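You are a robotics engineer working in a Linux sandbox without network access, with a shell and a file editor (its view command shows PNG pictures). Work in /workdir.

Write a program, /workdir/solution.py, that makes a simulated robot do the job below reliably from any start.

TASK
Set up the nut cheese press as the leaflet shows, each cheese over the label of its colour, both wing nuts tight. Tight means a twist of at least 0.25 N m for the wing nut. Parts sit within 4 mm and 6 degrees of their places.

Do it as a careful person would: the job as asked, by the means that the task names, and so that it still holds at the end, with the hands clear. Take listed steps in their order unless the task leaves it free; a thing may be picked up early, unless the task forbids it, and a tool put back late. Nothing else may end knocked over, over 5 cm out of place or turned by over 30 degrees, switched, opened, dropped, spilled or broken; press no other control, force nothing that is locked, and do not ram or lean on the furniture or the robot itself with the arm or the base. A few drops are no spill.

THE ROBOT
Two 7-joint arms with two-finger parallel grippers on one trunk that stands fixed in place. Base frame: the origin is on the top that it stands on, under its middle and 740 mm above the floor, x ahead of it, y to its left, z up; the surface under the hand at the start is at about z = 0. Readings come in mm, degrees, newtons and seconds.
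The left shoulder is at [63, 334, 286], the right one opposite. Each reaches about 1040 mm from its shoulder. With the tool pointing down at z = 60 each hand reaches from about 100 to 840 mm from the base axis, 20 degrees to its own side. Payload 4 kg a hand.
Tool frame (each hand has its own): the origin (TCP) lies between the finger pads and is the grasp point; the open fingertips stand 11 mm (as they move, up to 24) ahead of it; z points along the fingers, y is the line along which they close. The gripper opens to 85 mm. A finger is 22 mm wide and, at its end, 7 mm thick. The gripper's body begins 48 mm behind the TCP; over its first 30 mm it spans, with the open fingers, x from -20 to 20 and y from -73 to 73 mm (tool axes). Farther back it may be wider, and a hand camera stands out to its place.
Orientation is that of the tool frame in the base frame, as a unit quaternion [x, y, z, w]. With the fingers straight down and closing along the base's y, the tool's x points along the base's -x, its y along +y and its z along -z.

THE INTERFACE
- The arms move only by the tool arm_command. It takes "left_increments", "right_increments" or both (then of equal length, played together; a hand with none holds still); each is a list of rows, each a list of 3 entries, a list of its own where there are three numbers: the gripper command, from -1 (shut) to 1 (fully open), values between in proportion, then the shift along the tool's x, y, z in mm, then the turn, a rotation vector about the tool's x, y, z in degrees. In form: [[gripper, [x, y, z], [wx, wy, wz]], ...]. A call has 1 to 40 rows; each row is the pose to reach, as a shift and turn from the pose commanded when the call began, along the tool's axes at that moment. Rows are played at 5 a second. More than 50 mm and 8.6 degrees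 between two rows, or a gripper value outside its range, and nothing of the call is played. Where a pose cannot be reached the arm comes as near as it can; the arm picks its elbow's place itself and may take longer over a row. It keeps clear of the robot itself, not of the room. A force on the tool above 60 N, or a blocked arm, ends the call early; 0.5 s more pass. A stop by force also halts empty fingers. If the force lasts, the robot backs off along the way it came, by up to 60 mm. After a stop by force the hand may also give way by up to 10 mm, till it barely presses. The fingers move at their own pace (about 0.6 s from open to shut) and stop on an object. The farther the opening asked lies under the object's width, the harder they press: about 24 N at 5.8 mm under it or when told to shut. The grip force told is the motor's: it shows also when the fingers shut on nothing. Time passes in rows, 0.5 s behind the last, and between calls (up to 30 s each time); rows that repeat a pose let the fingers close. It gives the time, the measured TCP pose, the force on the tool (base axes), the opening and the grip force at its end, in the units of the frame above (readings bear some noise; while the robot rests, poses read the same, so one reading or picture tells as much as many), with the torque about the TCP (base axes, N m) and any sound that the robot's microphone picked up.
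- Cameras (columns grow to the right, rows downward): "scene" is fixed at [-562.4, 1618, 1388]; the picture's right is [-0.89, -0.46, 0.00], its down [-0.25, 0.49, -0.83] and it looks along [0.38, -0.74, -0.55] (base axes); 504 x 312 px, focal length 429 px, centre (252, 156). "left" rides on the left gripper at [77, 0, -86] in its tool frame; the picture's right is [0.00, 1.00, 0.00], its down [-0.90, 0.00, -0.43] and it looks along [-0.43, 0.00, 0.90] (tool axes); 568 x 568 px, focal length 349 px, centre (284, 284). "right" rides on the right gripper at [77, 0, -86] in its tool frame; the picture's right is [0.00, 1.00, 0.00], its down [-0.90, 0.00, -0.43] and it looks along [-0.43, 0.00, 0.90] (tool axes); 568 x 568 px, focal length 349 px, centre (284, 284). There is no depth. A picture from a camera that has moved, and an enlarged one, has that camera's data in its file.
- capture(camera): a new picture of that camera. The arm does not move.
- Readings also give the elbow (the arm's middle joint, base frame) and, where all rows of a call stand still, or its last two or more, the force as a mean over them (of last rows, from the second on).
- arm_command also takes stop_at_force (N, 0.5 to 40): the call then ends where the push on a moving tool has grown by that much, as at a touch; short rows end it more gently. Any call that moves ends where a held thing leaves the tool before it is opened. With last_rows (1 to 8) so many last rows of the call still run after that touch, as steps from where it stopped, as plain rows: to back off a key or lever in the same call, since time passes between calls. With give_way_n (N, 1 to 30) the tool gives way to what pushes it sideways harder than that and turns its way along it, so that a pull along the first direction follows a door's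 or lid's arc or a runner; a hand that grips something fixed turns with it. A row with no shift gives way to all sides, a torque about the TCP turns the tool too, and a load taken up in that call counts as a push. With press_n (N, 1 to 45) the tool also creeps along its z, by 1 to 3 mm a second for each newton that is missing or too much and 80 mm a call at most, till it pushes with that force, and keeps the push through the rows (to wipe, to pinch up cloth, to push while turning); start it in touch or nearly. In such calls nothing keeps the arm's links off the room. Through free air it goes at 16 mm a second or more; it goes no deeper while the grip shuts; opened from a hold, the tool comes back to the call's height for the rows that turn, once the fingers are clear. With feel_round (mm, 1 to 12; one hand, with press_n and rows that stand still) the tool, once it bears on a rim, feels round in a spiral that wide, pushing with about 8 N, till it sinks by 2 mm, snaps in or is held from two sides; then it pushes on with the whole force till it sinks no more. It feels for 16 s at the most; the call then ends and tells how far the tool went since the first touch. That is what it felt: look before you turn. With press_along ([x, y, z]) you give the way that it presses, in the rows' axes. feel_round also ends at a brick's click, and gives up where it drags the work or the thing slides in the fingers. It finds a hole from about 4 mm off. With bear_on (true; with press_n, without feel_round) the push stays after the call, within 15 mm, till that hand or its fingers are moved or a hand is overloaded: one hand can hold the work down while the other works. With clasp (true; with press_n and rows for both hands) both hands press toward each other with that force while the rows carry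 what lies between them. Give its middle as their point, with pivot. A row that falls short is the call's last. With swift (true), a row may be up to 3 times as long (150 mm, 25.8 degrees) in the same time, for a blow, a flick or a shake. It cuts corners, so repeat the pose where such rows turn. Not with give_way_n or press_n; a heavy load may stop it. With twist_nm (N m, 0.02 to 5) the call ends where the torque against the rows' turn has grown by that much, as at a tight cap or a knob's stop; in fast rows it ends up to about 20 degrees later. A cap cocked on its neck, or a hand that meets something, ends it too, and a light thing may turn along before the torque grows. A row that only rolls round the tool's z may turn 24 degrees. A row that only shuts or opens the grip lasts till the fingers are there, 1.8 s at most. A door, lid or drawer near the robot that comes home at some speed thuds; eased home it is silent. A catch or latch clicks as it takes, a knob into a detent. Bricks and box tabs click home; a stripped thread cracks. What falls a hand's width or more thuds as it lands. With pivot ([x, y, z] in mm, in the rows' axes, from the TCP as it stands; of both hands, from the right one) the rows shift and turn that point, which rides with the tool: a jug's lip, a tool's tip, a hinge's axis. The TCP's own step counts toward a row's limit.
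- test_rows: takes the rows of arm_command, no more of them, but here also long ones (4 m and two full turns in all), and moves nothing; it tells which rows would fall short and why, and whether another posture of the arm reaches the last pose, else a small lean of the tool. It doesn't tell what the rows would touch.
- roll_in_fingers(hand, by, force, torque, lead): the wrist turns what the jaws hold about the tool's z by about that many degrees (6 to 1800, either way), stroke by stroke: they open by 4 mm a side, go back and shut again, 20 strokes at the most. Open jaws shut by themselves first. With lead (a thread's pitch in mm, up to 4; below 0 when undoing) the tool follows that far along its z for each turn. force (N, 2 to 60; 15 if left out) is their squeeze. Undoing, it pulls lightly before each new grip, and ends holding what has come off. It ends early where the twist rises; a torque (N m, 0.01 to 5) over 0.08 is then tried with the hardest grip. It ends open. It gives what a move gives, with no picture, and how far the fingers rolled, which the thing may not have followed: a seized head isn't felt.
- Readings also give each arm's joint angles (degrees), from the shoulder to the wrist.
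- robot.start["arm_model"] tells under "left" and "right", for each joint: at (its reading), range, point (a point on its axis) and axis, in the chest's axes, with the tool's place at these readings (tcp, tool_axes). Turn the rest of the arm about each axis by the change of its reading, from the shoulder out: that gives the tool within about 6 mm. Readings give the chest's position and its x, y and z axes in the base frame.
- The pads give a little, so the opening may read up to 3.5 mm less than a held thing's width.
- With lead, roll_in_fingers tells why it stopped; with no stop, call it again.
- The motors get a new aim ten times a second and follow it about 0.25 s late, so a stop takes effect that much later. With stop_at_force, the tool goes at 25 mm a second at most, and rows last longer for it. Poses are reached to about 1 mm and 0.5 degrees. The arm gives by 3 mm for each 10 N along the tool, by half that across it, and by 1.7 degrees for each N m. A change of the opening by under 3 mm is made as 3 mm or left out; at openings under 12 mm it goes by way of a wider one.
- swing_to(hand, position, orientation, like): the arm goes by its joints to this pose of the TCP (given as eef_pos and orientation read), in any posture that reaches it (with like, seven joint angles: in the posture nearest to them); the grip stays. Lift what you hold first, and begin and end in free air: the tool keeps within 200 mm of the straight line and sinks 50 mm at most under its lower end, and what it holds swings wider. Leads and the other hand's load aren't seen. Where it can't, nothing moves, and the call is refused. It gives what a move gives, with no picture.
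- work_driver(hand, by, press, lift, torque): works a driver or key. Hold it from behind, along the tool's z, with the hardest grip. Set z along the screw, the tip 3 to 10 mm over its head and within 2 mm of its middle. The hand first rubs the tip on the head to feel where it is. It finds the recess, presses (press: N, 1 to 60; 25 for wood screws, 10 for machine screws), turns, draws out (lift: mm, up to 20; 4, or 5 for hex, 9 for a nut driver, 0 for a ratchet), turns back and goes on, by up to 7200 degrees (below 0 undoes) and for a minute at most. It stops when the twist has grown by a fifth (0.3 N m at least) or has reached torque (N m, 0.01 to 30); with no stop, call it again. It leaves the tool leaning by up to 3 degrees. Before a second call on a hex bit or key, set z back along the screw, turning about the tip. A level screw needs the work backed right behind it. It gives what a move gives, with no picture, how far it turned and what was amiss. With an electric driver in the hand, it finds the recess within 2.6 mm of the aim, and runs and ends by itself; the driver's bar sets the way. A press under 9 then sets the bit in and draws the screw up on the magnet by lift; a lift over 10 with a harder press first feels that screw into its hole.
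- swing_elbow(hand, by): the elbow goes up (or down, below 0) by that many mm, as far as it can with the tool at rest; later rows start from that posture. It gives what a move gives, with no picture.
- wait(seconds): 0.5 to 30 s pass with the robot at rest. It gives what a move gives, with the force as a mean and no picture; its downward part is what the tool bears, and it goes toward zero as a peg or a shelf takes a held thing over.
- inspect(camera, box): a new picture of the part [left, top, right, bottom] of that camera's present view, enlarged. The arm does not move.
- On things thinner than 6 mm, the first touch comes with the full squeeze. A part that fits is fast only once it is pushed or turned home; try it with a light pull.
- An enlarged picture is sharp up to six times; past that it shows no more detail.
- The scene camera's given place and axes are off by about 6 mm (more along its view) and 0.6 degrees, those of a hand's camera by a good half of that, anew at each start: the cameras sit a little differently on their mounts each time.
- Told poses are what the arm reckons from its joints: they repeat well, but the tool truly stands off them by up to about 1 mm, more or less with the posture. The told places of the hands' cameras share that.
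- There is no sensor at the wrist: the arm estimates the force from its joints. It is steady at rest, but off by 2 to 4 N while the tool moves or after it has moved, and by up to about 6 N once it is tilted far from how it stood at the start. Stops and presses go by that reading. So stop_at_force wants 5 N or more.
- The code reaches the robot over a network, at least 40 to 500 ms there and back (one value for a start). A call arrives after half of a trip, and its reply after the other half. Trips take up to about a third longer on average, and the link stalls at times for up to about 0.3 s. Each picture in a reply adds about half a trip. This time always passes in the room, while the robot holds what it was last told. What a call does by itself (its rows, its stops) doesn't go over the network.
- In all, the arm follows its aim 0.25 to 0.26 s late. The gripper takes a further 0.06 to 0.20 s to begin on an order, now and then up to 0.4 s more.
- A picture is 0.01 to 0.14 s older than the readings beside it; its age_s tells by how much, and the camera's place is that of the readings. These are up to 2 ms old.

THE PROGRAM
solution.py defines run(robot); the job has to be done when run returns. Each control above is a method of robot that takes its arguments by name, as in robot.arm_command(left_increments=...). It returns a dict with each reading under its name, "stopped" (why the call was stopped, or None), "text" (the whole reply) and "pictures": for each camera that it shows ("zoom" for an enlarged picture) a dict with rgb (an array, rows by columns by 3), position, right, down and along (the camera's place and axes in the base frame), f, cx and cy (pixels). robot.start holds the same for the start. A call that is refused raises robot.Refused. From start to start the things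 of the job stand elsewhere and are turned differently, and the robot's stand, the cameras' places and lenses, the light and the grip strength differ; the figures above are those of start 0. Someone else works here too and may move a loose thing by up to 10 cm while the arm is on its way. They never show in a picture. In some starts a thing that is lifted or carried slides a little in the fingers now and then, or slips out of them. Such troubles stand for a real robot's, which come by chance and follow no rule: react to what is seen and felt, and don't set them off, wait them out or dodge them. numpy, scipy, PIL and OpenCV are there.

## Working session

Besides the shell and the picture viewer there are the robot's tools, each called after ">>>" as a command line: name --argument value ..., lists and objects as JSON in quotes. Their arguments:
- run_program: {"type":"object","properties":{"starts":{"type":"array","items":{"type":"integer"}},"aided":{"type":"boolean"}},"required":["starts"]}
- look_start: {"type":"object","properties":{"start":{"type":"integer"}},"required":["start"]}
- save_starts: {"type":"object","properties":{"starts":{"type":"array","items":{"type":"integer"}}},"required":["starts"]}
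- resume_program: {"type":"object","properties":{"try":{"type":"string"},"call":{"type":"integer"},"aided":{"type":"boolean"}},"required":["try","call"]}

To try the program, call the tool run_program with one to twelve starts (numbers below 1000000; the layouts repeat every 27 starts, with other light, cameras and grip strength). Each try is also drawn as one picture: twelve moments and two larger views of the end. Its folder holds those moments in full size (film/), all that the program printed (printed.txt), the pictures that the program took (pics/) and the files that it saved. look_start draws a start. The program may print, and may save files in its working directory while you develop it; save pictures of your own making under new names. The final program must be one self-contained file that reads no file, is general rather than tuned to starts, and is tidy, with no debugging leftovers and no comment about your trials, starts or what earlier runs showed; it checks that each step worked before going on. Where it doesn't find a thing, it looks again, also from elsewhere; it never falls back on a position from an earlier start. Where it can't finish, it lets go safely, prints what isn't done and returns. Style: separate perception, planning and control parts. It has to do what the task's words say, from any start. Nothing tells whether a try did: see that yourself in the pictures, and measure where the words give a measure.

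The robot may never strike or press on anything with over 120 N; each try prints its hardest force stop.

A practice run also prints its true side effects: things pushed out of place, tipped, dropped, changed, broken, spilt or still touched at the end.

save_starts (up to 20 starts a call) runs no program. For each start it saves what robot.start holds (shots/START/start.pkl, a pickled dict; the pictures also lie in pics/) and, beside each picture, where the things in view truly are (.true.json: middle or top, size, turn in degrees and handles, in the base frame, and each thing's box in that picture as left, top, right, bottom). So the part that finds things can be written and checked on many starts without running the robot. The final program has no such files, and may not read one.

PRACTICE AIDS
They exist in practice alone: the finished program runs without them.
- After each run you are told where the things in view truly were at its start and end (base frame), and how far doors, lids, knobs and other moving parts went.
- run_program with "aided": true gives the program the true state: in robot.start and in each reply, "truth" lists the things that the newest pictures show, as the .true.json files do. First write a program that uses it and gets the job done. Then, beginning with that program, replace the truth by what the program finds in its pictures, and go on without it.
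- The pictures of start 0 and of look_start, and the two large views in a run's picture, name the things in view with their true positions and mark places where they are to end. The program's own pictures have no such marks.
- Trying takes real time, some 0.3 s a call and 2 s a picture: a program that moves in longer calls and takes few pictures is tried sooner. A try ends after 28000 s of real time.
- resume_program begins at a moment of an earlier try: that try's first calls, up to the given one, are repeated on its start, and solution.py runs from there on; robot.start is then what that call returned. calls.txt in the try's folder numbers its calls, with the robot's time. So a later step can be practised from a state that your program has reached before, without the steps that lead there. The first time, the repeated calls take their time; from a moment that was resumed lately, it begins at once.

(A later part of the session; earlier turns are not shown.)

View /tmp/m.png

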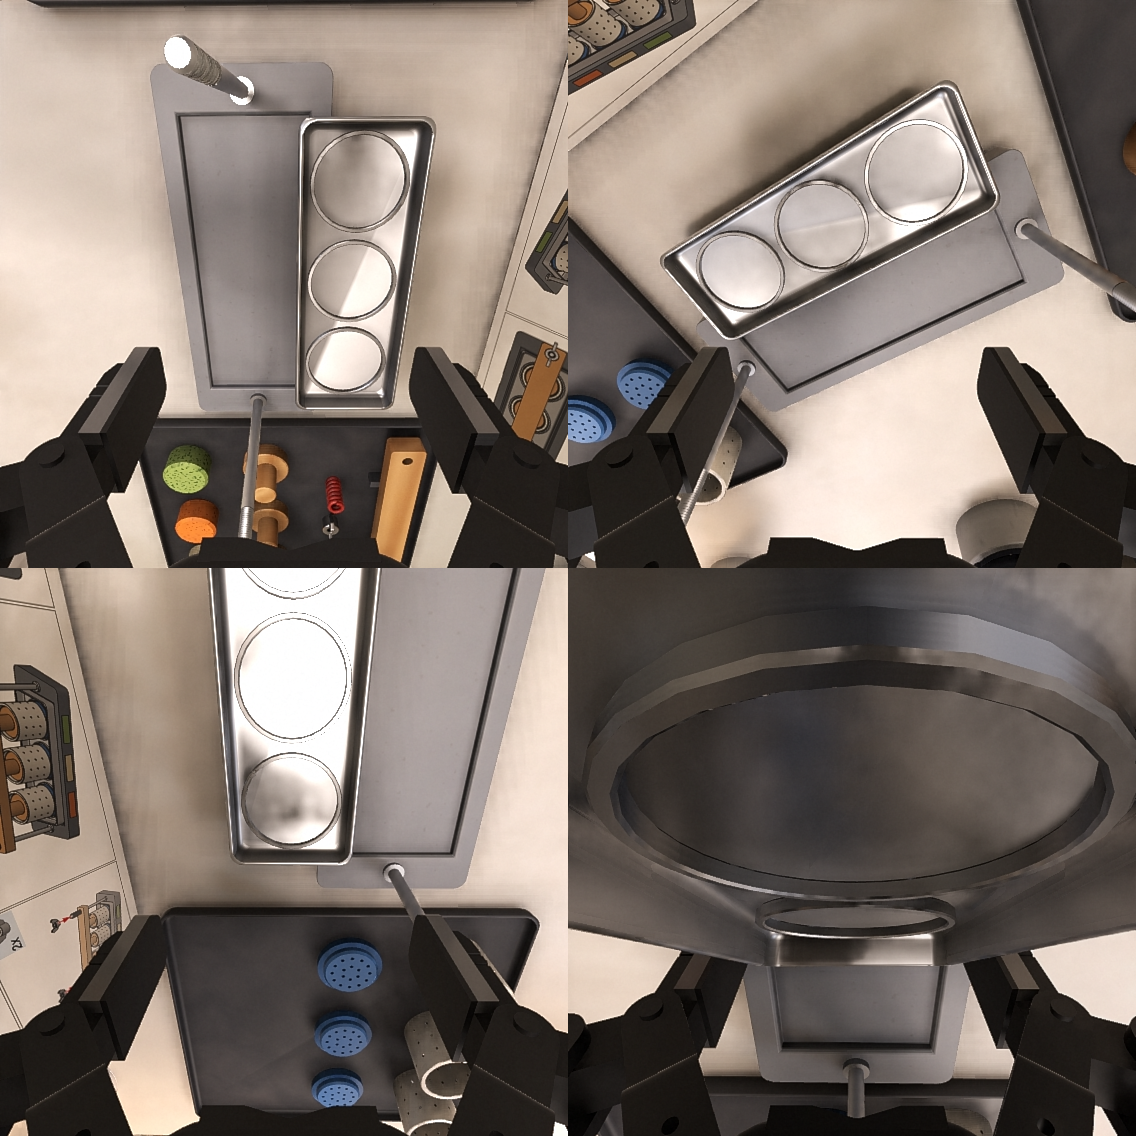

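```bash
cd /workdir && cat dev/src/2_shapes.py dev/src/3_perception.py
```

```text
# ======================================================================================== shapes

class Solid:
    """A profile of (radius, height) corners swept round a rectangular core; with no core it is round.

    `edges` picks the corners that show as edges in a picture, `walls` the upright sides that show
    as outlines of a round solid.
    """
    CELL = 0.25

    def __init__(self, profile, edges=(), walls=(), core=(0, 0), at=(0, 0, 0), turn=(0, 0, 0)):
        self.profile = np.array(profile, float)
        self.edges, self.walls, self.core = edges, walls, np.array(core, float)
        self.pose = rigid(at, turn)
        self.to_local = inverse(self.pose)
        self.low = self.profile.min(0) - 1
        cells = np.round((self.profile - self.low) / self.CELL).astype(np.int32)
        section = np.zeros(cells.max(0)[::-1] + 5, np.uint8)
        cv2.fillPoly(section, [cells], 1)
        section[:, :5] = section[:, 4:5] * (self.profile[:, 0].min() == 0)
        self.section = cv2.erode(section, np.ones((3, 3), np.uint8)) > 0

    def contains(self, points):
        local = apply(self.to_local, points)
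        beyond = np.maximum(np.abs(local[:, :2]) - self.core, 0)
        rows, columns = self.section.shape
        column = np.clip((np.hypot(*beyond.T) - self.low[0]) / self.CELL + 0.5, 0, columns - 1)
        row = np.clip((local[:, 2] - self.low[1]) / self.CELL + 0.5, 0, rows - 1)
        return self.section[row.astype(int), column.astype(int)]

    def loop(self, radius, height, step):
        """Points and tangents of the closed line through one corner of the profile."""
        points, tangents = [], []
        arcs = int(np.ceil(radius * np.pi / 2 / step))
        for quarter, signs in enumerate([(1, 1), (-1, 1), (-1, -1), (1, -1)]):
            corner = self.core * signs
            for angle in (quarter + (np.arange(arcs) + 0.5) / max(arcs, 1)) * np.pi / 2:
                points.append(corner + radius * np.array([np.cos(angle), np.sin(angle)]))
                tangents.append((-np.sin(angle), np.cos(angle)))
            out = np.array([(0, 1), (-1, 0), (0, -1), (1, 0)][quarter])
            along, length = np.array([-out[1], out[0]]), 2 * self.core[quarter % 2]
            count = int(np.ceil(length / step))
            for k in range(count):
                points.append(corner + radius * out + along * length * (k + 0.5) / count)
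                tangents.append(along)
        if not points:
            return np.zeros((0, 3)), np.zeros((0, 3))
        points = np.column_stack([points, np.full(len(points), height)])
        return apply(self.pose, points), np.array(tangents) @ self.pose[:3, :2].T

    def creases(self):
        for radius, height in self.profile[list(self.edges)]:
            yield self.loop(radius, height, np.clip(0.14 * (radius + self.core.max()), 1.2, 5))

    def outlines(self, eye):
        """Points and tangents of the lines where the round walls turn away from the eye."""
        x, y, _ = apply(self.to_local, eye)
        for wall in self.walls:
            (radius, bottom), (_, top) = self.profile[wall:wall + 2]
            if np.hypot(x, y) < 1.5 * radius:
                continue
            count = int(np.clip(abs(top - bottom) / 2.5, 2, 20))
            heights = bottom + (top - bottom) * (np.arange(count) + 0.5) / count
            for side in (-1, 1):
                angle = np.arctan2(y, x) + side * np.arccos(radius / np.hypot(x, y))
                line = grid([radius * np.cos(angle)], [radius * np.sin(angle)], heights)
                yield apply(self.pose, line), np.tile(self.pose[:3, 2], (count, 1))

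    def skin(self, step):
        """Points all over the surface."""
        points = []
        for a, b in zip(self.profile, np.roll(self.profile, -1, 0)):
            for corner in np.linspace(a, b, int(np.linalg.norm(b - a) / step) + 2)[:-1]:
                points.append(self.loop(*corner, step)[0])
        if self.profile[:, 0].min() == 0:
            heights = self.profile[self.profile[:, 0] == 0, 1]
            points.append(apply(self.pose, grid(*(spread(half, step) for half in self.core), heights)))
        return np.vstack(points)


def block(x, y, z, edges=(), rounding=0.5, turn=(0, 0, 0)):
    """A box over three (from, to) ranges, turned about its middle."""
    middle, half = np.mean([x, y, z], 1), np.abs(np.diff([x, y, z])[:, 0]) / 2
    profile = [(0, -half[2]), (rounding, -half[2]), (rounding, half[2]), (0, half[2])]
    return Solid(profile, edges, core=half[:2] - rounding, at=middle, turn=turn)


def line(radius, height, core=(0, 0), at=(0, 0, 0)):
    """An edge with no substance of its own, such as the rim of a hole."""
    return Solid([(radius, height)], edges=[0], core=core, at=at)


class Shape:
    """Solids in one frame, with its origin in the middle of the underside.

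    `paint` are points that show its colour, `symmetry` is the turn after which it looks the same (0 if it is
    round), and `falls` are the rolls in which it can lie when it has tipped over.
    """

    def __init__(self, solids, colour=None, paint=None, symmetry=0, falls=()):
        self.solids, self.colour, self.paint, self.symmetry = solids, colour, paint, symmetry
        self.skin = np.vstack([solid.skin(4.0) for solid in solids])
        self.low, self.high = self.skin.min(0) - 0.5, self.skin.max(0) + 0.5
        self.height = self.skin[:, 2].max()
        self.middle = np.array([0, 0, self.height / 2])
        self.radius = np.hypot(*self.skin[:, :2].T).max()
        self.creases = [crease for solid in solids for crease in solid.creases()]
        rolled = [rigid(turn=(roll, 0, 0)) @ rigid(-self.middle) for roll in (0, *falls)]
        self.rests = [shifted(pose, -apply(pose, self.skin)[:, 2].min() * UP) for pose in rolled]

    def fine_skin(self):
        return np.vstack([solid.skin(1.4) for solid in self.solids])

    def contains(self, points):
        inside = np.all((points > self.low) & (points < self.high), axis=1)
        near = points[inside]
        inside[inside] = np.any([solid.contains(near) for solid in self.solids], axis=0)
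        return inside

    def edges(self, eye):
        lines = self.creases + [outline for solid in self.solids for outline in solid.outlines(eye)]
        return np.vstack([points for points, _ in lines]), np.vstack([tangents for _, tangents in lines])


def ring(radius, height, count=12):
    angles = np.arange(count) * 2 * np.pi / count
    return np.column_stack([radius * np.cos(angles), radius * np.sin(angles), np.full(count, height)])


SLOTS = (-65.5, 0.0, 65.5)      # along the pan: its three rings, and the slab's three labels
RODS = (-116.0, 116.0)          # along the slab
ROD_TOP = 155.5
TRAY_FLOOR = 4.0

TRAY = Shape(
    [Solid([(0, 0), (12, 0), (12, 13), (5, 13), (5, TRAY_FLOOR), (0, TRAY_FLOOR)], edges=[2], core=(137, 127.5))],
    'grey', grid(spread(120, 40), spread(120, 40), [TRAY_FLOOR]), symmetry=180)
RAILS = Shape([block((84, 136), (y - 4, y + 4), (TRAY_FLOOR, 16)) for y in (-60, 60)])    # on the bar's tray
SLAB = Shape(
    [Solid([(0, 0), (10, 0), (10, 23.2), (4, 23.2), (4, 19), (0, 19)], edges=[1, 2], core=(120, 42)),
     line(0.5, 22, core=(104.5, 39.5)), line(0.5, 19.1, core=(102.5, 37.5))]
    + [Solid([(0, 19), (7, 19), (7, 26.5), (4, 26.5), (4, 154), (3, ROD_TOP), (0, ROD_TOP)],
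             edges=[2, 5], walls=[3], at=(x, 0, 0)) for x in RODS],
    'grey', grid(spread(90, 30), spread(30, 30), [19]), symmetry=180)
ROD = Shape(
    [Solid([(0, 120), (4, 120), (4, 154), (3, ROD_TOP), (0, ROD_TOP)], edges=[2, 3], walls=[1])],
    'grey', ring(1.5, ROD_TOP))
PAN = Shape(
    [Solid([(0, 0), (6, 0), (7.7, 17.1), (5.4, 17.1), (4, 4), (0, 4)], edges=[2, 3], core=(95, 30))]
    + [Solid([(27.3, 4), (30.3, 4), (30.3, 7.6), (27.3, 7.6)], edges=[2, 3], at=(x, 0, 0)) for x in SLOTS],
    'grey', grid(spread(80, 20), spread(20, 20), [4]), symmetry=180)
PLATE = Shape(
    [Solid([(0, 0), (27, 0), (27, 8), (22.3, 8), (22.3, 12), (20.7, 14), (0, 14)], edges=[1, 2, 3, 4, 5])],
    'blue', np.vstack([ring(19, 14), ring(25, 8), ring(21, 0)]), falls=[180])
MOULD = Shape(
    [Solid([(23, 0), (27, 0), (27, 47.5), (23, 47.5)], edges=[1, 2, 3], walls=[1])],
    'grey', ring(25, 47.5), falls=[90])
CHEESE = Shape(
    [Solid([(0, 0), (19.6, 0), (22.1, 2.8), (22.1, 21.3), (19.6, 24), (0, 24)], edges=[2, 3, 4], walls=[2])],
    'cheese', np.vstack([ring(8, 24), ring(16, 24), ring(12, 0)]), falls=[90])
PLUNGER = Shape(
    [Solid([(0, 0), (21.5, 0), (22.5, 1.2), (22.5, 12.2), (11, 13), (11, 38.2), (10.2, 39.6), (0, 39.6)],
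           edges=[2, 3, 4, 6], walls=[2, 4])],
    'wood', np.vstack([ring(6, 40), ring(18, 13), ring(12, 0)]), falls=[90, 113])
BAR = Shape(
    [Solid([(0, 0), (3, 0), (3, 15.4), (0, 15.4)], edges=[1, 2], core=(126, 13))]
    + [line(4.7, 15.7, at=(x, 0, 0)) for x in RODS],
    'wood', grid(spread(105, 15), spread(10, 10), [16]), symmetry=180)
SPRING = Shape(
    [Solid([(4.9, 1), (8, 1), (8, 28.4), (4.9, 28.4)], edges=[1, 2, 3], walls=[1])],
    'red', ring(6.5, 28.4), falls=[90])
NUT = Shape(
    [Solid([(4.4, 0), (8.8, 0), (8.8, 11.3), (4.4, 11.3)], edges=[1, 2, 3])]
    + [block((7 * side, 21 * side), (-2, 2), (10.5, 17.5), edges=[1, 2], turn=(0, -48 * side, 0))
       for side in (-1, 1)],
    'grey', ring(6.6, 11.3), symmetry=180, falls=[90])


def fingertip(opening):
    """How far the fingertips stand ahead of the TCP: they swing forward as they close."""
    return np.sqrt(57.15 ** 2 - (opening / 2 - 5) ** 2) - 32.1


@functools.lru_cache(maxsize=None)
def hand_shape(opening):
    """The gripper with its wrist and camera, in the tool frame."""
    half, tip = opening / 2, fingertip(opening)
    solids = [block((-20, 20), (-42, 42), (-90, -55), rounding=5),
              Solid([(0, -260), (46, -260), (46, -140), (38, -135), (38, -78), (0, -78)]),
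              block((30, 62), (-13, 13), (-135, -105)), block((62, 100), (-14, 14), (-120, -80)),
              block((-58, -32), (-20, 20), (-125, -85)), block((40, 85), (-45, 45), (-175, -140))]
    for side in (-1, 1):
        def limb(width, inner, outer, back, front):
            return block((-width / 2, width / 2), (side * inner, side * outer), (back, front))

        def link(width, thickness, a, b):
            (y, z), (dy, dz) = np.add(a, b) / 2, np.subtract(b, a)
            length = np.hypot(dy, dz) / 2 + thickness / 3
            return block((-width / 2, width / 2), (side * y - thickness / 2, side * y + thickness / 2),
                         (z - length, z + length), turn=(-side * bearing((dz, dy)), 0, 0))

        solids += [limb(22, half, half + 7.5, tip - 38, tip), limb(15, half + 6, half + 13, tip - 40, tip - 7),
                   limb(27, half + 3, half + 30, tip - 56, tip - 39),
                   link(39, 13, (13, -77), (half + 8, tip - 45)),
                   link(27, 13, (half + 25, tip - 51), (55 + half / 6, 2 * tip - 109))]
    return Shape(solids)


# ==================================================================================== perception

class Thing:
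    """A shape at a pose.  `fit` tells how well pictures bore it out, `tint` what colour they showed."""

    def __init__(self, name, shape, pose):
        self.name, self.shape, self.pose = name, shape, pose
        self.fit, self.tint = 0.0, None

    @property
    def middle(self):
        return apply(self.pose, self.shape.middle)

    def contains(self, points):
        return self.shape.contains(apply(inverse(self.pose), points))


def sample(image, pixels, interpolation=cv2.INTER_LINEAR):
    """The image's values at a two-dimensional array of pixel places; zero outside."""
    return cv2.remap(image, (pixels - 0.5).astype(np.float32), None, interpolation)


class View:
    """A picture from a hand camera.  `mount` is the camera's true pose in the frame of its told pose."""

    def __init__(self, picture, tool, opening, mount):
        self.rgb = picture['rgb'].astype(np.float32)
        self.focal, self.centre = picture['f'], np.array([picture['cx'], picture['cy']])
        self.told = np.eye(4)
        axes = np.column_stack([picture['right'], picture['down'], picture['along']])
        self.told[:3, :3], self.told[:3, 3] = Rotation.from_matrix(axes).as_matrix(), picture['position']
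        self.hand = Thing('hand', hand_shape(round(opening)), tool)
        self.set_mount(mount)
        smooth = cv2.GaussianBlur(self.rgb, (0, 0), 0.7)
        self.slopes = [cv2.Sobel(smooth, -1, dx, 1 - dx, scale=1 / 8) for dx in (1, 0)]
        self.grain = (1.2 + 0.012 * cv2.GaussianBlur(self.rgb.mean(2), (0, 0), 3)) ** 2

    def set_mount(self, mount):
        self.mount, self.camera = mount, self.told @ mount
        self.to_camera, self.eye = inverse(self.camera), self.camera[:3, 3]

    def to_pixels(self, local):
        return self.centre + self.focal * local[..., :2] / np.maximum(local[..., 2:], 1)

    def project(self, points):
        return self.to_pixels(apply(self.to_camera, points))

    def normals(self, points, tangents):
        along = unit(self.project(points + 0.1 * tangents) - self.project(points))
        return np.column_stack([-along[:, 1], along[:, 0]])

    def in_frame(self, points, border=4):
        pixels = self.project(points)
        return np.all((pixels > border) & (pixels < np.array(self.rgb.shape[1::-1]) - border), axis=-1)

    def pixel_size(self, point):
        return np.linalg.norm(point - self.eye) / self.focal

    def clear(self):
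        """A mask of the pixels that the hand does not cover."""
        mask = np.ones(self.rgb.shape[:2], np.float32)
        for solid in self.hand.shape.solids:
            local = apply(self.to_camera @ self.hand.pose, solid.skin(6.0))
            local = local[local[:, 2] > 20]
            if len(local) > 2:
                cv2.fillConvexPoly(mask, cv2.convexHull(self.to_pixels(local).astype(np.int32)), 0)
        return cv2.erode(mask, np.ones((9, 9), np.uint8))

    def tints(self):
        """For each pixel log(red / green) and log(green / blue), with the picture's colour cast taken out."""
        smooth = cv2.GaussianBlur(self.rgb, (0, 0), 1.0)
        tints = -np.diff(np.log(smooth + 6), axis=2)
        plain = (self.clear > 0) & (smooth.min(2) > 30) & (smooth.max(2) < 245) & (np.abs(tints).max(2) < 0.3)
        cast = np.median(tints[plain], axis=0) if plain.any() else 0
        return (tints - cast) * (smooth.min(2, keepdims=True) < 225)

    def nearest_edges(self, pixels, normals, window):
        """Along each normal: the distance to the likeliest edge, and how clear that edge is (0 to 1)."""
        steps = spread(np.ceil(2 * window + 1), 0.5)
        places = pixels[:, None] + steps[:, None] * normals[:, None]
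        gx, gy = (sample(slope, places, cv2.INTER_CUBIC) for slope in self.slopes)
        nx, ny = normals.T[..., None, None]
        across, along = ((gx * nx + gy * ny) ** 2).mean(2), ((gx * ny - gy * nx) ** 2).mean(2)
        clarity = np.maximum(across - 2 * along, 0) / (across + along + sample(self.grain, places) + 1e-3)
        strength = np.sqrt(across)
        peak = (strength >= np.roll(strength, 1, 1)) & (strength > np.roll(strength, -1, 1))
        peak[:, [0, -1]] = False
        best = np.argmax(peak * clarity * np.sqrt(strength) * np.exp(-0.5 * (steps / window) ** 2), axis=1)
        rows, best = np.arange(len(pixels)), np.clip(best, 1, len(steps) - 2)
        before, top, after = (strength[rows, best + k] for k in (-1, 0, 1))
        fraction = np.clip(0.5 * (after - before) / np.maximum(2 * top - before - after, 1e-6), -0.5, 0.5)
        return steps[best] + 0.5 * fraction, (peak * clarity)[rows, best]


RAY_STEPS = np.concatenate([[0.9, 1.6, 2.5, 3.6], np.arange(5, 60, 2.0), np.arange(60, 260, 3.5)])


def unhidden(points, eye, things):
    """Which of the points none of the things hides from the eye."""
    free = np.ones(len(points), bool)
    distance = np.linalg.norm(eye - points, axis=1)
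    steps = np.minimum(RAY_STEPS, distance[:, None] - 45)
    rays = points[:, None] + steps[..., None] * unit(eye - points)[:, None]
    low, high = rays.min((0, 1), initial=np.inf), rays.max((0, 1), initial=-np.inf)
    for thing in things:
        corners = apply(thing.pose, grid(*zip(thing.shape.low, thing.shape.high)))
        if np.all(corners.max(0) > low) and np.all(corners.min(0) < high):
            free[free] = ~thing.contains(rays[free].reshape(-1, 3)).reshape(-1, len(RAY_STEPS)).any(1)
    return free


def visible_edges(thing, view, others):
    """The points and tangents of the thing's edges that the view should show, in the thing's frame."""
    points, tangents = thing.shape.edges(apply(inverse(thing.pose), view.eye))
    world = apply(thing.pose, points)
    seen = view.in_frame(world)
    seen[seen] = unhidden(world[seen], view.eye, [thing, view.hand, *others])
    return points[seen], tangents[seen]


def edge_gaps(thing, view, points, tangents, window):
    """For each edge point: its gap to the picture's edge, that edge's clarity, and how the gap answers
    to a shift and turn of the thing and to a shift and turn of the camera."""
    world = apply(thing.pose, points)
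    pixels, normals = view.project(world), view.normals(world, tangents @ thing.pose[:3, :3].T)
    gap, clarity = view.nearest_edges(pixels, normals, window)
    shift = np.column_stack([((view.project(world + 0.1 * axis) - pixels) * normals).sum(1) / 0.1
                             for axis in np.eye(3)])
    axes = view.camera[:3, :3]
    of_thing = np.hstack([shift, np.radians(np.cross(world - thing.middle, shift))])
    of_camera = -np.hstack([shift @ axes, np.radians(np.cross(world - view.eye, shift)) @ axes])
    return gap, clarity, of_thing, of_camera


TINTS = {'grey': [(0, 0)], 'blue': [(-0.36, -0.35)], 'wood': [(0.24, 0.35)], 'red': [(0.8, 0.05)],
         'cheese': [(-0.13, 0.47), (0.01, 0.13), (0.45, 0.6)]}


def likeness(tints, colour):
    """How near the tints lie to the named colour, from 0 to 1."""
    return np.max([np.exp(-0.5 * ((tints - tint) ** 2).sum(-1) / (0.13 + 0.15 * np.hypot(*tint)) ** 2)
                   for tint in TINTS[colour]], axis=0)


def tints_at(points, views, things):
    """The tints that the views show at those of the points that the things leave in sight."""
    tints = [np.zeros((0, 2))]
    for view in views:
        seen = points[view.in_frame(points) & unhidden(points, view.eye, [view.hand, *things])]
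        if len(seen):
            tints.append(sample(view.tints, view.project(seen)[None])[0])
    return np.vstack(tints)


def leeway(shift=0.0, turn=0.0, axes=np.eye(3)):
    """How far a pose may be off: shifts along three axes and turns about them, as a matrix."""
    return block_diag(axes * shift, axes * turn)


def refine(things, views, others, freedom, windows, mount_freedom=leeway()):
    """Move the things, within their freedom, till their edges lie on those in the pictures; set their fits.

    Edges are sought within each of the `windows` (pixels) in turn.  With `mount_freedom` the camera's
    seat on the hand is corrected too.
    """
    scale = block_diag(*[freedom] * len(things), mount_freedom)
    poses, mounts = [thing.pose for thing in things], [view.mount for view in views]
    sights = [(k, view, *visible_edges(thing, view, [other for other in (*things, *others) if other is not thing]))
              for k, thing in enumerate(things) for view in views]
    sights = [sight for sight in sights if len(sight[2]) > 8]
    for thing in things:
        thing.fit = 0.0
    if not sights:
        return
    owner = np.concatenate([np.full(len(points), k) for k, _, points, _ in sights])
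    share = np.concatenate([np.full(len(points), min(1, 60 / len(points))) for _, _, points, _ in sights])
    state = np.zeros(len(scale))
    for window in windows:
        found = [edge_gaps(things[k], view, points, tangents, window) for k, view, points, tangents in sights]
        gap, clarity, of_thing, of_camera = map(np.concatenate, zip(*found))
        slope = np.hstack([of_thing * (owner == k)[:, None] for k in range(len(things))] + [of_camera]) @ scale
        step = np.zeros(len(scale))
        for _ in range(4):
            weight = share * clarity / (1 + ((gap - slope @ step) / (0.6 * window)) ** 2)
            normal = slope.T @ (slope * weight[:, None]) + np.eye(len(scale))
            step = np.linalg.solve(normal, slope.T @ (weight * gap) - state)
        state += step
        *moves, seat = (scale @ state).reshape(-1, 2, 3)
        for thing, pose, move in zip(things, poses, moves):
            thing.pose = nudged(pose, *move, thing.shape.middle)
        for view, mount in zip(views, mounts):
            view.set_mount(mount @ rigid(*seat))
    agreement = clarity * np.exp(-0.5 * ((gap - slope @ step) / 1.2) ** 2)
    for k in np.unique(owner):
        thing = things[k]
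        tints = tints_at(apply(thing.pose, thing.shape.paint), views, [*things, *others])
        thing.fit = float(agreement[owner == k].mean())
        if len(tints):
            thing.fit *= min(1, 0.3 + 1.4 * likeness(tints, thing.shape.colour).mean())
            thing.tint = np.median(tints, axis=0)


def fitted(thing, views, others, freedom, guesses=None):
    """A copy of the thing, refined from its pose and, unless that fits well, from other guesses.

    A guess is a shift and a turn; left out, they are the steps to the bounds of the freedom.
    """
    if guesses is None:
        guesses = [sign * step for step in freedom.T if step.any() for sign in (1, -1)]
    window = max(3, 2 / min(view.pixel_size(thing.middle) for view in views))
    best = None
    for step in [np.zeros(6), *guesses]:
        trial = Thing(thing.name, thing.shape, nudged(thing.pose, *np.reshape(step, (2, 3)), thing.shape.middle))
        refine([trial], views, others, freedom, np.geomspace(window, 1.5, 4))
        refine([trial], views, others, freedom / 3, (1.2, 1))
        if best is None or trial.fit > best.fit + 0.02:
            best = trial
        if best.fit > 0.7 and thing.shape is not BAR:
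            break
    return best


def as_held(part, view, others):
    """The part as the picture shows it between the fingers, where it may have slid down or swung."""
    axes = view.hand.pose[:3, :3]
    guesses = [(0, 0, -slide, *pitch * axes[:, 1]) for pitch in (0, 7, -7) for slide in (0, 3.5, 7, 10.5)]
    freedom = leeway((0.8, 0.15, 1.5), (0, 1, 3 * (part.shape is NUT)), axes)
    return fitted(part, [view], others, freedom, guesses[1:])
```

```bash
cd /workdir && for s in 0 3 5 9 10 15 16 17; do echo START $s; grep -E "find (wing|bar|spring|slab)" runs/010_start$s/log.txt | awk '{f=($3=="wing")?$5:$4; if (f>0.36) print}' | sed 's/find //; s/  */ /g' | cut -c1-90 | tr '\n' ';' | cut -c1-900; echo; done
```

```text
START 0
#10 slab 0.74 [381.89 -22.92 0. ] [ 0. 0. 82.63];#18 bar 0.75 [ 533.06 -415.11 6.39] [21.36 21.49 88.21];#18 spring 0.78 [ 418.25 -269.46 4. ] [0. 0. 0.];#18 spring 0.71 [495.92 -99.26 0. ] [0. 0. 0.];#18 wing nut 0.63 [ 418.45 -411.55 4. ] [ 0. 0. 89.87];#18 wing nut 0.61 [ 418.33 -337.63 4. ] [ 0. 0. 90.64];

START 3
#11 slab 0.73 [345.12 -20.96 0. ] [ 0. 0. 90.23];#19 bar 0.88 [ 483.58 -410.53 14.98] [ 1.68 -2.14 100.91];#19 spring 0.79 [ 416.25 -286.44 4. ] [0. 0. 0.];#19 spring 0.72 [474.94 -81.25 0. ] [0. 0. 0.];#19 wing nut 0.60 [ 412.15 -428.32 4. ] [ 0. 0. 88.35];#19 wing nut 0.58 [ 414.17 -354.43 4. ] [ 0. 0. 88.96];

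START 5
#10 slab 0.65 [351.41 -21.88 0. ] [ 0. 0. 87.64];#18 bar 0.92 [ 474.8 -336.58 16.03] [-0.14 -0.25 87.82];#18 spring 0.76 [ 414.39 -283.64 4. ] [0. 0. 0.];#18 spring 0.71 [455.38 -77.16 0. ] [0. 0. 0.];#18 wing nut 0.63 [ 409.37 -426.08 4. ] [ 0. 0. 87.67];#18 wing nut 0.61 [ 412.2 -352.1 4. ] [ 0. 0. 87.52];

START 9
#10 slab 0.72 [349. -14.73 0. ] [ 0. 0. 90.3];#18 bar 0.83 [ 504.75 -379.58 15.78] [ 5.93 9.56 67.99];#18 spring 0.72 [ 414.76 -270.99 4. ] [0. 0. 0.];#18 spring 0.72 [485.71 -57.79 0. ] [0. 0. 0.];#18 wing nut 0.63 [ 417.37 -413.03 4. ] [ 0. 0. 91.39];#18 wing nut 0.59 [ 416.04 -339.09 4. ] [ 0. 0. 90.67];

START 10
#10 slab 0.76 [373.67 -33.83 0. ] [ 0. 0. 90.72];#18 bar 0.94 [ 479.97 -321.01 16.3 ] [-0.28 0.03 89.95];#18 spring 0.67 [ 418. -270.73 4. ] [0. 0. 0.];#18 spring 0.68 [491.16 38.55 0. ] [0. 0. 0.];#18 wing nut 0.64 [ 417.9 -413.04 4. ] [ 0. 0. 90.19];#18 wing nut 0.63 [ 417.9 -338.91 4. ] [ 0. 0. 90.62];

START 15
#10 slab 0.76 [345.35 -20.1 0. ] [ 0. 0. 90.14];#18 bar 0.88 [ 480.31 -319.81 15.62] [-0.48 -0.4 89.82];#18 spring 0.79 [ 418.32 -269.51 4. ] [0. 0. 0.];#18 spring 0.78 [434.03 -93.26 0. ] [0. 0. 0.];#18 wing nut 0.61 [ 418. -411.47 4. ] [ 0. 0. 89.44];#18 wing nut 0.55 [ 418.07 -337.49 4. ] [ 0. 0. 89.65];#18 wing nut 0.62 [350.22 121.17 0. ] [ 0. 0. 124.9];

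START 16
#10 slab 0.78 [375.54 -20.2 0. ] [ 0. 0. 90.23];#18 bar 0.92 [ 481.17 -285.99 16.04] [-0.01 -0.03 84.52];#18 spring 0.81 [ 418.09 -269.01 4. ] [0. 0. 0.];#18 spring 0.75 [490.13 93.79 0. ] [0. 0. 0.];#18 wing nut 0.66 [ 418.36 -411.11 4. ] [ 0. 0. 90.66];#18 wing nut 0.65 [ 418.08 -337.03 4. ] [ 0. 0. 90.02];

START 17
#10 slab 0.75 [344.95 -20.42 0. ] [ 0. 0. 89.96];#18 bar 0.90 [ 476.93 -326.02 16.48] [-0.11 -0.05 89.83];#18 spring 0.72 [ 414.98 -275.75 4. ] [0. 0. 0.];#18 spring 0.78 [455.46 -31.14 0. ] [0. 0. 0.];#18 wing nut 0.64 [ 414.58 -418.01 4. ] [ 0. 0. 90.22];#18 wing nut 0.64 [ 414.78 -343.81 4. ] [ 0. 0. 89.89];
```

```bash
cd /workdir && awk '/===== bar/{f=1} f' runs/010_start9/log.txt | grep -v "fallen" | cut -c1-215 | head -48; awk '/===== bar/{f=1} f' runs/010_start0/log.txt | grep -v "fallen" | cut -c1-215 | head -12
```

```text
#186 ===== bar
#186 grasp bar 2.56 [ 509.61 -379.38   41.81   68.2    -0.43   10.59]
#187    r t=338.9 n=13 [ 510.  -379.5  170.7   68.4    0.    10.6] e [ 0.39 -0.12 -0.66] [ 0.5 -0.   0.2] w 49.90 0.10 F [ 0.3 -1.2 -2. ] Tz -0.26 sw 25 q7 -86 
#188 elbow 13.09
#189 follow bar 0.83 [ 504.98 -379.04   15.78] [0.23 0.53 0.  ] | err [-0.6  1.  -0.5] tilt 11
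#190    r t=342.3 n=3 [ 510.2 -378.4   67.9   67.9   -0.2   10.1] e [ 0.14  0.52 -0.77] [ 0.2 -0.5 -0.1] w 49.90 0.00 F [-0.6  0.  -0.9] Tz -0.16 sw 14 q7 -92 
#191    r t=344.1 n=6 [ 510.5 -379.1   41.7   67.9   -0.2   10.1] e [ 0.79  0.26 -0.88] [ 0.2 -0.5 -0.1] w 49.90 0.10 F [ 0.2 -0.5 -1.1] Tz 0.04 sw 14 q7 -92 stop_at_force
#192    r t=345.8 n=1 [ 510.4 -379.1   41.6   67.9   -0.2   10.1] e [ 0.69  0.26 -0.98] [ 0.2 -0.5 -0.1] w 31.90 34.30 F [ 0.  -0.5 -0.9] Tz 0.03 sw 14 q7 -92 
#193    r t=352.3 n=18 [313.9 -15.5 195.4  90.2   0.6  -0.5] e [-0.68 -0.25 -0.27] [ 0.2 -0.2  0.3] w 31.90 34.20 F [ 1.2 -0.9 -3.5] Tz -0.11 sw 4 q7 -135 
#194 held bar 0.57 [0.   0.11 1.18] [-0.01 -1.98  0.01] | err [-0.   0.6 -1.3] tilt 1
#194 follow slab 0.70 [347.42 -14.77   0.  ] [-1.27  0.52  0.  ] | err [-1.6  0.2 -0.2] tilt 0
#195    r t=354.0 n=2 [347.7 -15.7 197.5  89.2   0.8  -0.7] e [-0.32 -0.77  0.19] [ 0.4 -0.3  0. ] w 31.90 34.50 F [-0.3 -0.5 -2.3] Tz -0.21 sw 5 q7 -132 
#196    r t=354.8 n=1 [346.8 -15.1 188.1  89.2   0.7  -0.7] e [-0.78 -0.62  0.25] [ 0.3 -0.4  0. ] w 31.90 34.80 F [-0.9  0.1 -1.9] Tz -0.07 sw 5 q7 -132 
#196 entry [  0.42  -0.12 -59.26] 0.25
#197    r t=356.7 n=13 [346.9 -13.9 165.4  89.2   0.2  -0.5] e [-1.09  0.7  38.81] [-0.3 -0.1  0. ] w 31.90 34.60 F [ 0.7  1.9 -5.7] Tz -0.13 sw 5 q7 -132 stop_at_force stopped in row 7 (right hand): the force on th
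#197 seat bar [  0.44  -1.04 -36.56] [ 0.7  1.9 -5.7]
#198    r t=358.7 n=4 [347.8 -14.4 222.5  89.4   1.   -0.8] e [ 0.9 -0.5  2.1] [ 0.5 -0.5  0.2] w 43.90 0.00 F [ 1.1  0.8 -2.2] Tz 0.00 sw 4 q7 -132 
#199 check bar 0.36 [-2.84  0.59  0.86] 0.49 | err [ -2.5  -0.2 -37. ] tilt 8
#200    r t=361.3 n=3 [346.5 -39.6 198.3  89.8   0.4  -0.4] e [-0.46 -0.64 -0.27] [ 0.4 -0.4 -0.2] w 85.20 0.00 F [ 0.3 -0.6 -0.1] Tz 0.01 sw 4 q7 -129 
#202    r t=365.3 n=16 [368.8  -1.6 198.2 210.3   0.3  -0.3] e [ 0.19 -0.14 -0.37] [ 0.3 -0.3  0.3] w 85.20 0.00 F [ 0.5 -0.2 -1.2] Tz -0.11 sw -7 q7 -23 
#203 check bar 0.22 [-3.48  0.62  0.58] 1.20 | err [ -3.2  -0.2 -37.3] tilt 8
#204    r t=374.8 n=3 [367.7  -2.3 298.8 210.    0.5  -0.5] e [-0.91 -0.84  0.23] [ 0.5 -0.5  0. ] w 85.20 0.10 F [ 0.  -0.8 -0.9] Tz -0.09 sw -7 q7 -21 
#206    r t=378.8 n=16 [346.9 -39.5 298.4  89.9   0.2  -0.4] e [-0.06 -0.54 -0.17] [ 0.2 -0.4 -0.1] w 85.20 0.00 F [ 0.6  1.  -1.2] Tz -0.05 sw 1 q7 -134 
#207 check bar 0.22 [ 2.75 -3.27  1.22] 0.72 | err [  3.2  -3.9 -36.6] tilt 8
#207 sought bar 0.62 [573.12 -86.02 135.16] 0.00 | err [226.1 -72.  -11.8] tilt 8
#207 grasp bar inf False
#207 MISHAP the fingers have no room at the bar
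#208    r t=386.5 n=2 [346.3 -39.9 328.4  90.    0.2  -0.4] e [-0.66 -0.94 -0.17] [ 0.2 -0.4  0. ] w 85.20 0.00 F [ 1.  -0.6 -3.7] Tz -0.04 sw 1 q7 -134 
#209    r t=389.2 n=10 [ 572.9 -111.3  221.8   90.1    0.3   -0.3] e [-0.22 -0.28  0.32] [ 0.3 -0.3  0.1] w 85.20 0.10 F [ 0.6  0.5 -1. ] Tz -0.20 sw 6 q7 -108 
#211    r t=393.5 n=17 [594.6 -73.9 229.3 210.    0.3  -0.4] e [-0.18 -0.38  0.82] [ 0.3 -0.4  0. ] w 85.20 0.10 F [-0.5 -0.1 -1.8] Tz -0.10 sw -13 q7 -2 
#212 check bar 0.06 [0.36 0.54 1.58] 1.28 | err [  0.8  -0.4 -36.3] tilt 8
#213    r t=409.4 n=3 [593.7 -73.8 296.2 210.    0.4  -0.5] e [-1.08 -0.28  1.15] [ 0.4 -0.5  0. ] w 85.20 0.00 F [ 0.2 -0.7 -2. ] Tz -0.07 sw -13 q7 -1 
#215    r t=413.6 n=17 [ 573.4 -111.6  295.    90.3    0.6   -0.5] e [ 0.28 -0.58 -0.05] [ 0.6 -0.5  0.3] w 85.20 0.10 F [-0.6  0.5 -0.8] Tz -0.13 sw 5 q7 -108 
#216 check bar 0.10 [-0.75  0.81  1.68] 0.37 | err [ -0.3  -0.  -36.2] tilt 8
#217    r t=425.4 n=13 [ 450.9 -465.   196.3   90.     0.3   -0.3] e [ 0.9  0.  -3.7] [ 0.3 -0.3  0. ] w 85.20 0.10 F [ 0.2  0.5 -0.4] Tz -0.03 sw 7 q7 -62 
#219    r t=429.6 n=17 [ 471.5 -427.6  200.8  210.1    0.3   -0.2] e [-0.15 -0.1   0.8 ] [ 0.3 -0.2  0.1] w 85.20 0.10 F [-1.2 -0.5 -0.5] Tz -0.17 sw -6 q7 40 
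#220 check bar 0.00 [0. 0. 0.] 0.00 | err [  0.4  -0.8 -37.9] tilt 8
#221    r t=435.7 n=6 [ 471.5 -207.   201.7  209.9    0.1   -0.2] e [-0.15  0.5   1.7 ] [ 0.1 -0.2 -0.1] w 85.20 0.00 F [-0.6 -1.5 -1.4] Tz -0.08 sw -7 q7 7 
#223    r t=439.9 n=17 [ 450.6 -245.   200.1   90.     0.4   -0.2] e [0.6 0.  0.1] [ 0.4 -0.2  0. ] w 85.20 0.00 F [ 0.9 -0.3  0.5] Tz -0.17 sw 4 q7 -96 
#224 check bar 0.12 [-1.82 -0.47  0.93] 0.74 | err [ -1.4  -1.3 -36.9] tilt 8
#225    r t=454.7 n=8 [430.1 -24.7 250.4  90.1   0.3  -0.3] e [0.1 0.3 0.4] [ 0.3 -0.3  0.1] w 85.20 0.20 F [ 0.  -2.2 -1.2] Tz -0.20 sw 3 q7 -126 
#227    r t=458.7 n=16 [451.8  11.7 251.2 210.3   0.3  -0.5] e [ 0.15 -0.8   1.2 ] [ 0.3 -0.5  0.3] w 85.20 0.00 F [-0.2 -0.8 -1.9] Tz -0.11 sw -14 q7 -20 
#228 check bar 0.18 [-0.2   0.42  0.69] 0.64 | err [  0.2  -0.4 -37.2] tilt 8
#229    r t=473.2 n=7 [281.3 -77.5 228.3 210.1   0.2  -0.3] e [-0.35  0.   -1.7 ] [ 0.2 -0.3  0.1] w 85.20 0.10 F [ 0.8 -0.5 -1.2] Tz -0.08 sw -6 q7 -24 
#231    r t=477.4 n=17 [ 260.  -114.6  230.    90.     0.2   -0.4] e [0.  0.4 0. ] [ 0.2 -0.4  0. ] w 85.20 0.00 F [ 1.2  0.1 -1.1] Tz -0.11 sw -2 q7 -138 
#232 check bar 0.23 [-3.85  0.23  2.78] 0.25 | err [ -3.4  -0.5 -35.1] tilt 8
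#233    l t=491.0 n=3 [453.3 358.3 220.3 120.1   0.3   0.2] e [ 0.8  -0.05  0.3 ] [0.3 0.2 0.1] w 85.20 0.00 F [-0.8 -1.3  0.8] Tz 0.05 sw -14 q7 79 
#235    l t=495.1 n=16 [452.8 402.1 220.4 239.9   0.3   0.3] e [0.3  0.45 0.4 ] [ 0.3  0.3 -0.1] w 85.20 0.10 F [ 0.6 -0.2  0.5] Tz 0.03 sw -34 q7 -17 
#174 ===== bar
#174 grasp bar inf False
#174 MISHAP the fingers have no room at the bar
#175    r t=367.9 n=2 [393.5  40.1 191.  263.2   0.1  -0.2] e [0.04 0.24 0.92] [ 0.1 -0.1  0.3] w 32.00 0.10 F [ 0.7 -0.3 -0.8] Tz 0.04 sw 15 q7 49 
#176    r t=371.3 n=12 [ 539.1 -389.7  180.5  270.3    0.   -12. ] e [2.44 0.4  0.9 ] [-0.  -0.   0.3] w 85.20 0.00 F [ 1.8  1.  -0.2] Tz -0.04 sw 12 q7 118 
#178    r t=376.7 n=19 [ 561.4 -414.4  154.4  180.3    0.    -0.1] e [-0.26  0.7  -0.05] [ 0.  -0.1  0.3] w 85.20 0.00 F [ 1.3  0.5 -1. ] Tz -0.03 sw 33 q7 39 
#179 elbow 6.38
#180 check bar 0.00 [0. 0. 0.] 0.00 | err [-150.5  390.8   95.1] tilt 25
#180 sought bar 0.87 [ 536.89 -415.19   13.21] 21.53 | err [ 0.9 -0.2 -0.8] tilt 25
#180 grasp bar inf False
#180 MISHAP the fingers have no room at the bar
#181    r t=382.7 n=2 [ 561.3 -414.8  184.2  180.3   -0.1   -0.2] e [-0.36  0.3  -0.25] [-0.1 -0.2  0.3] w 85.20 0.10 F [ 2.4 -0.4 -1.6] Tz -0.08 sw 6 q7 17 
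```

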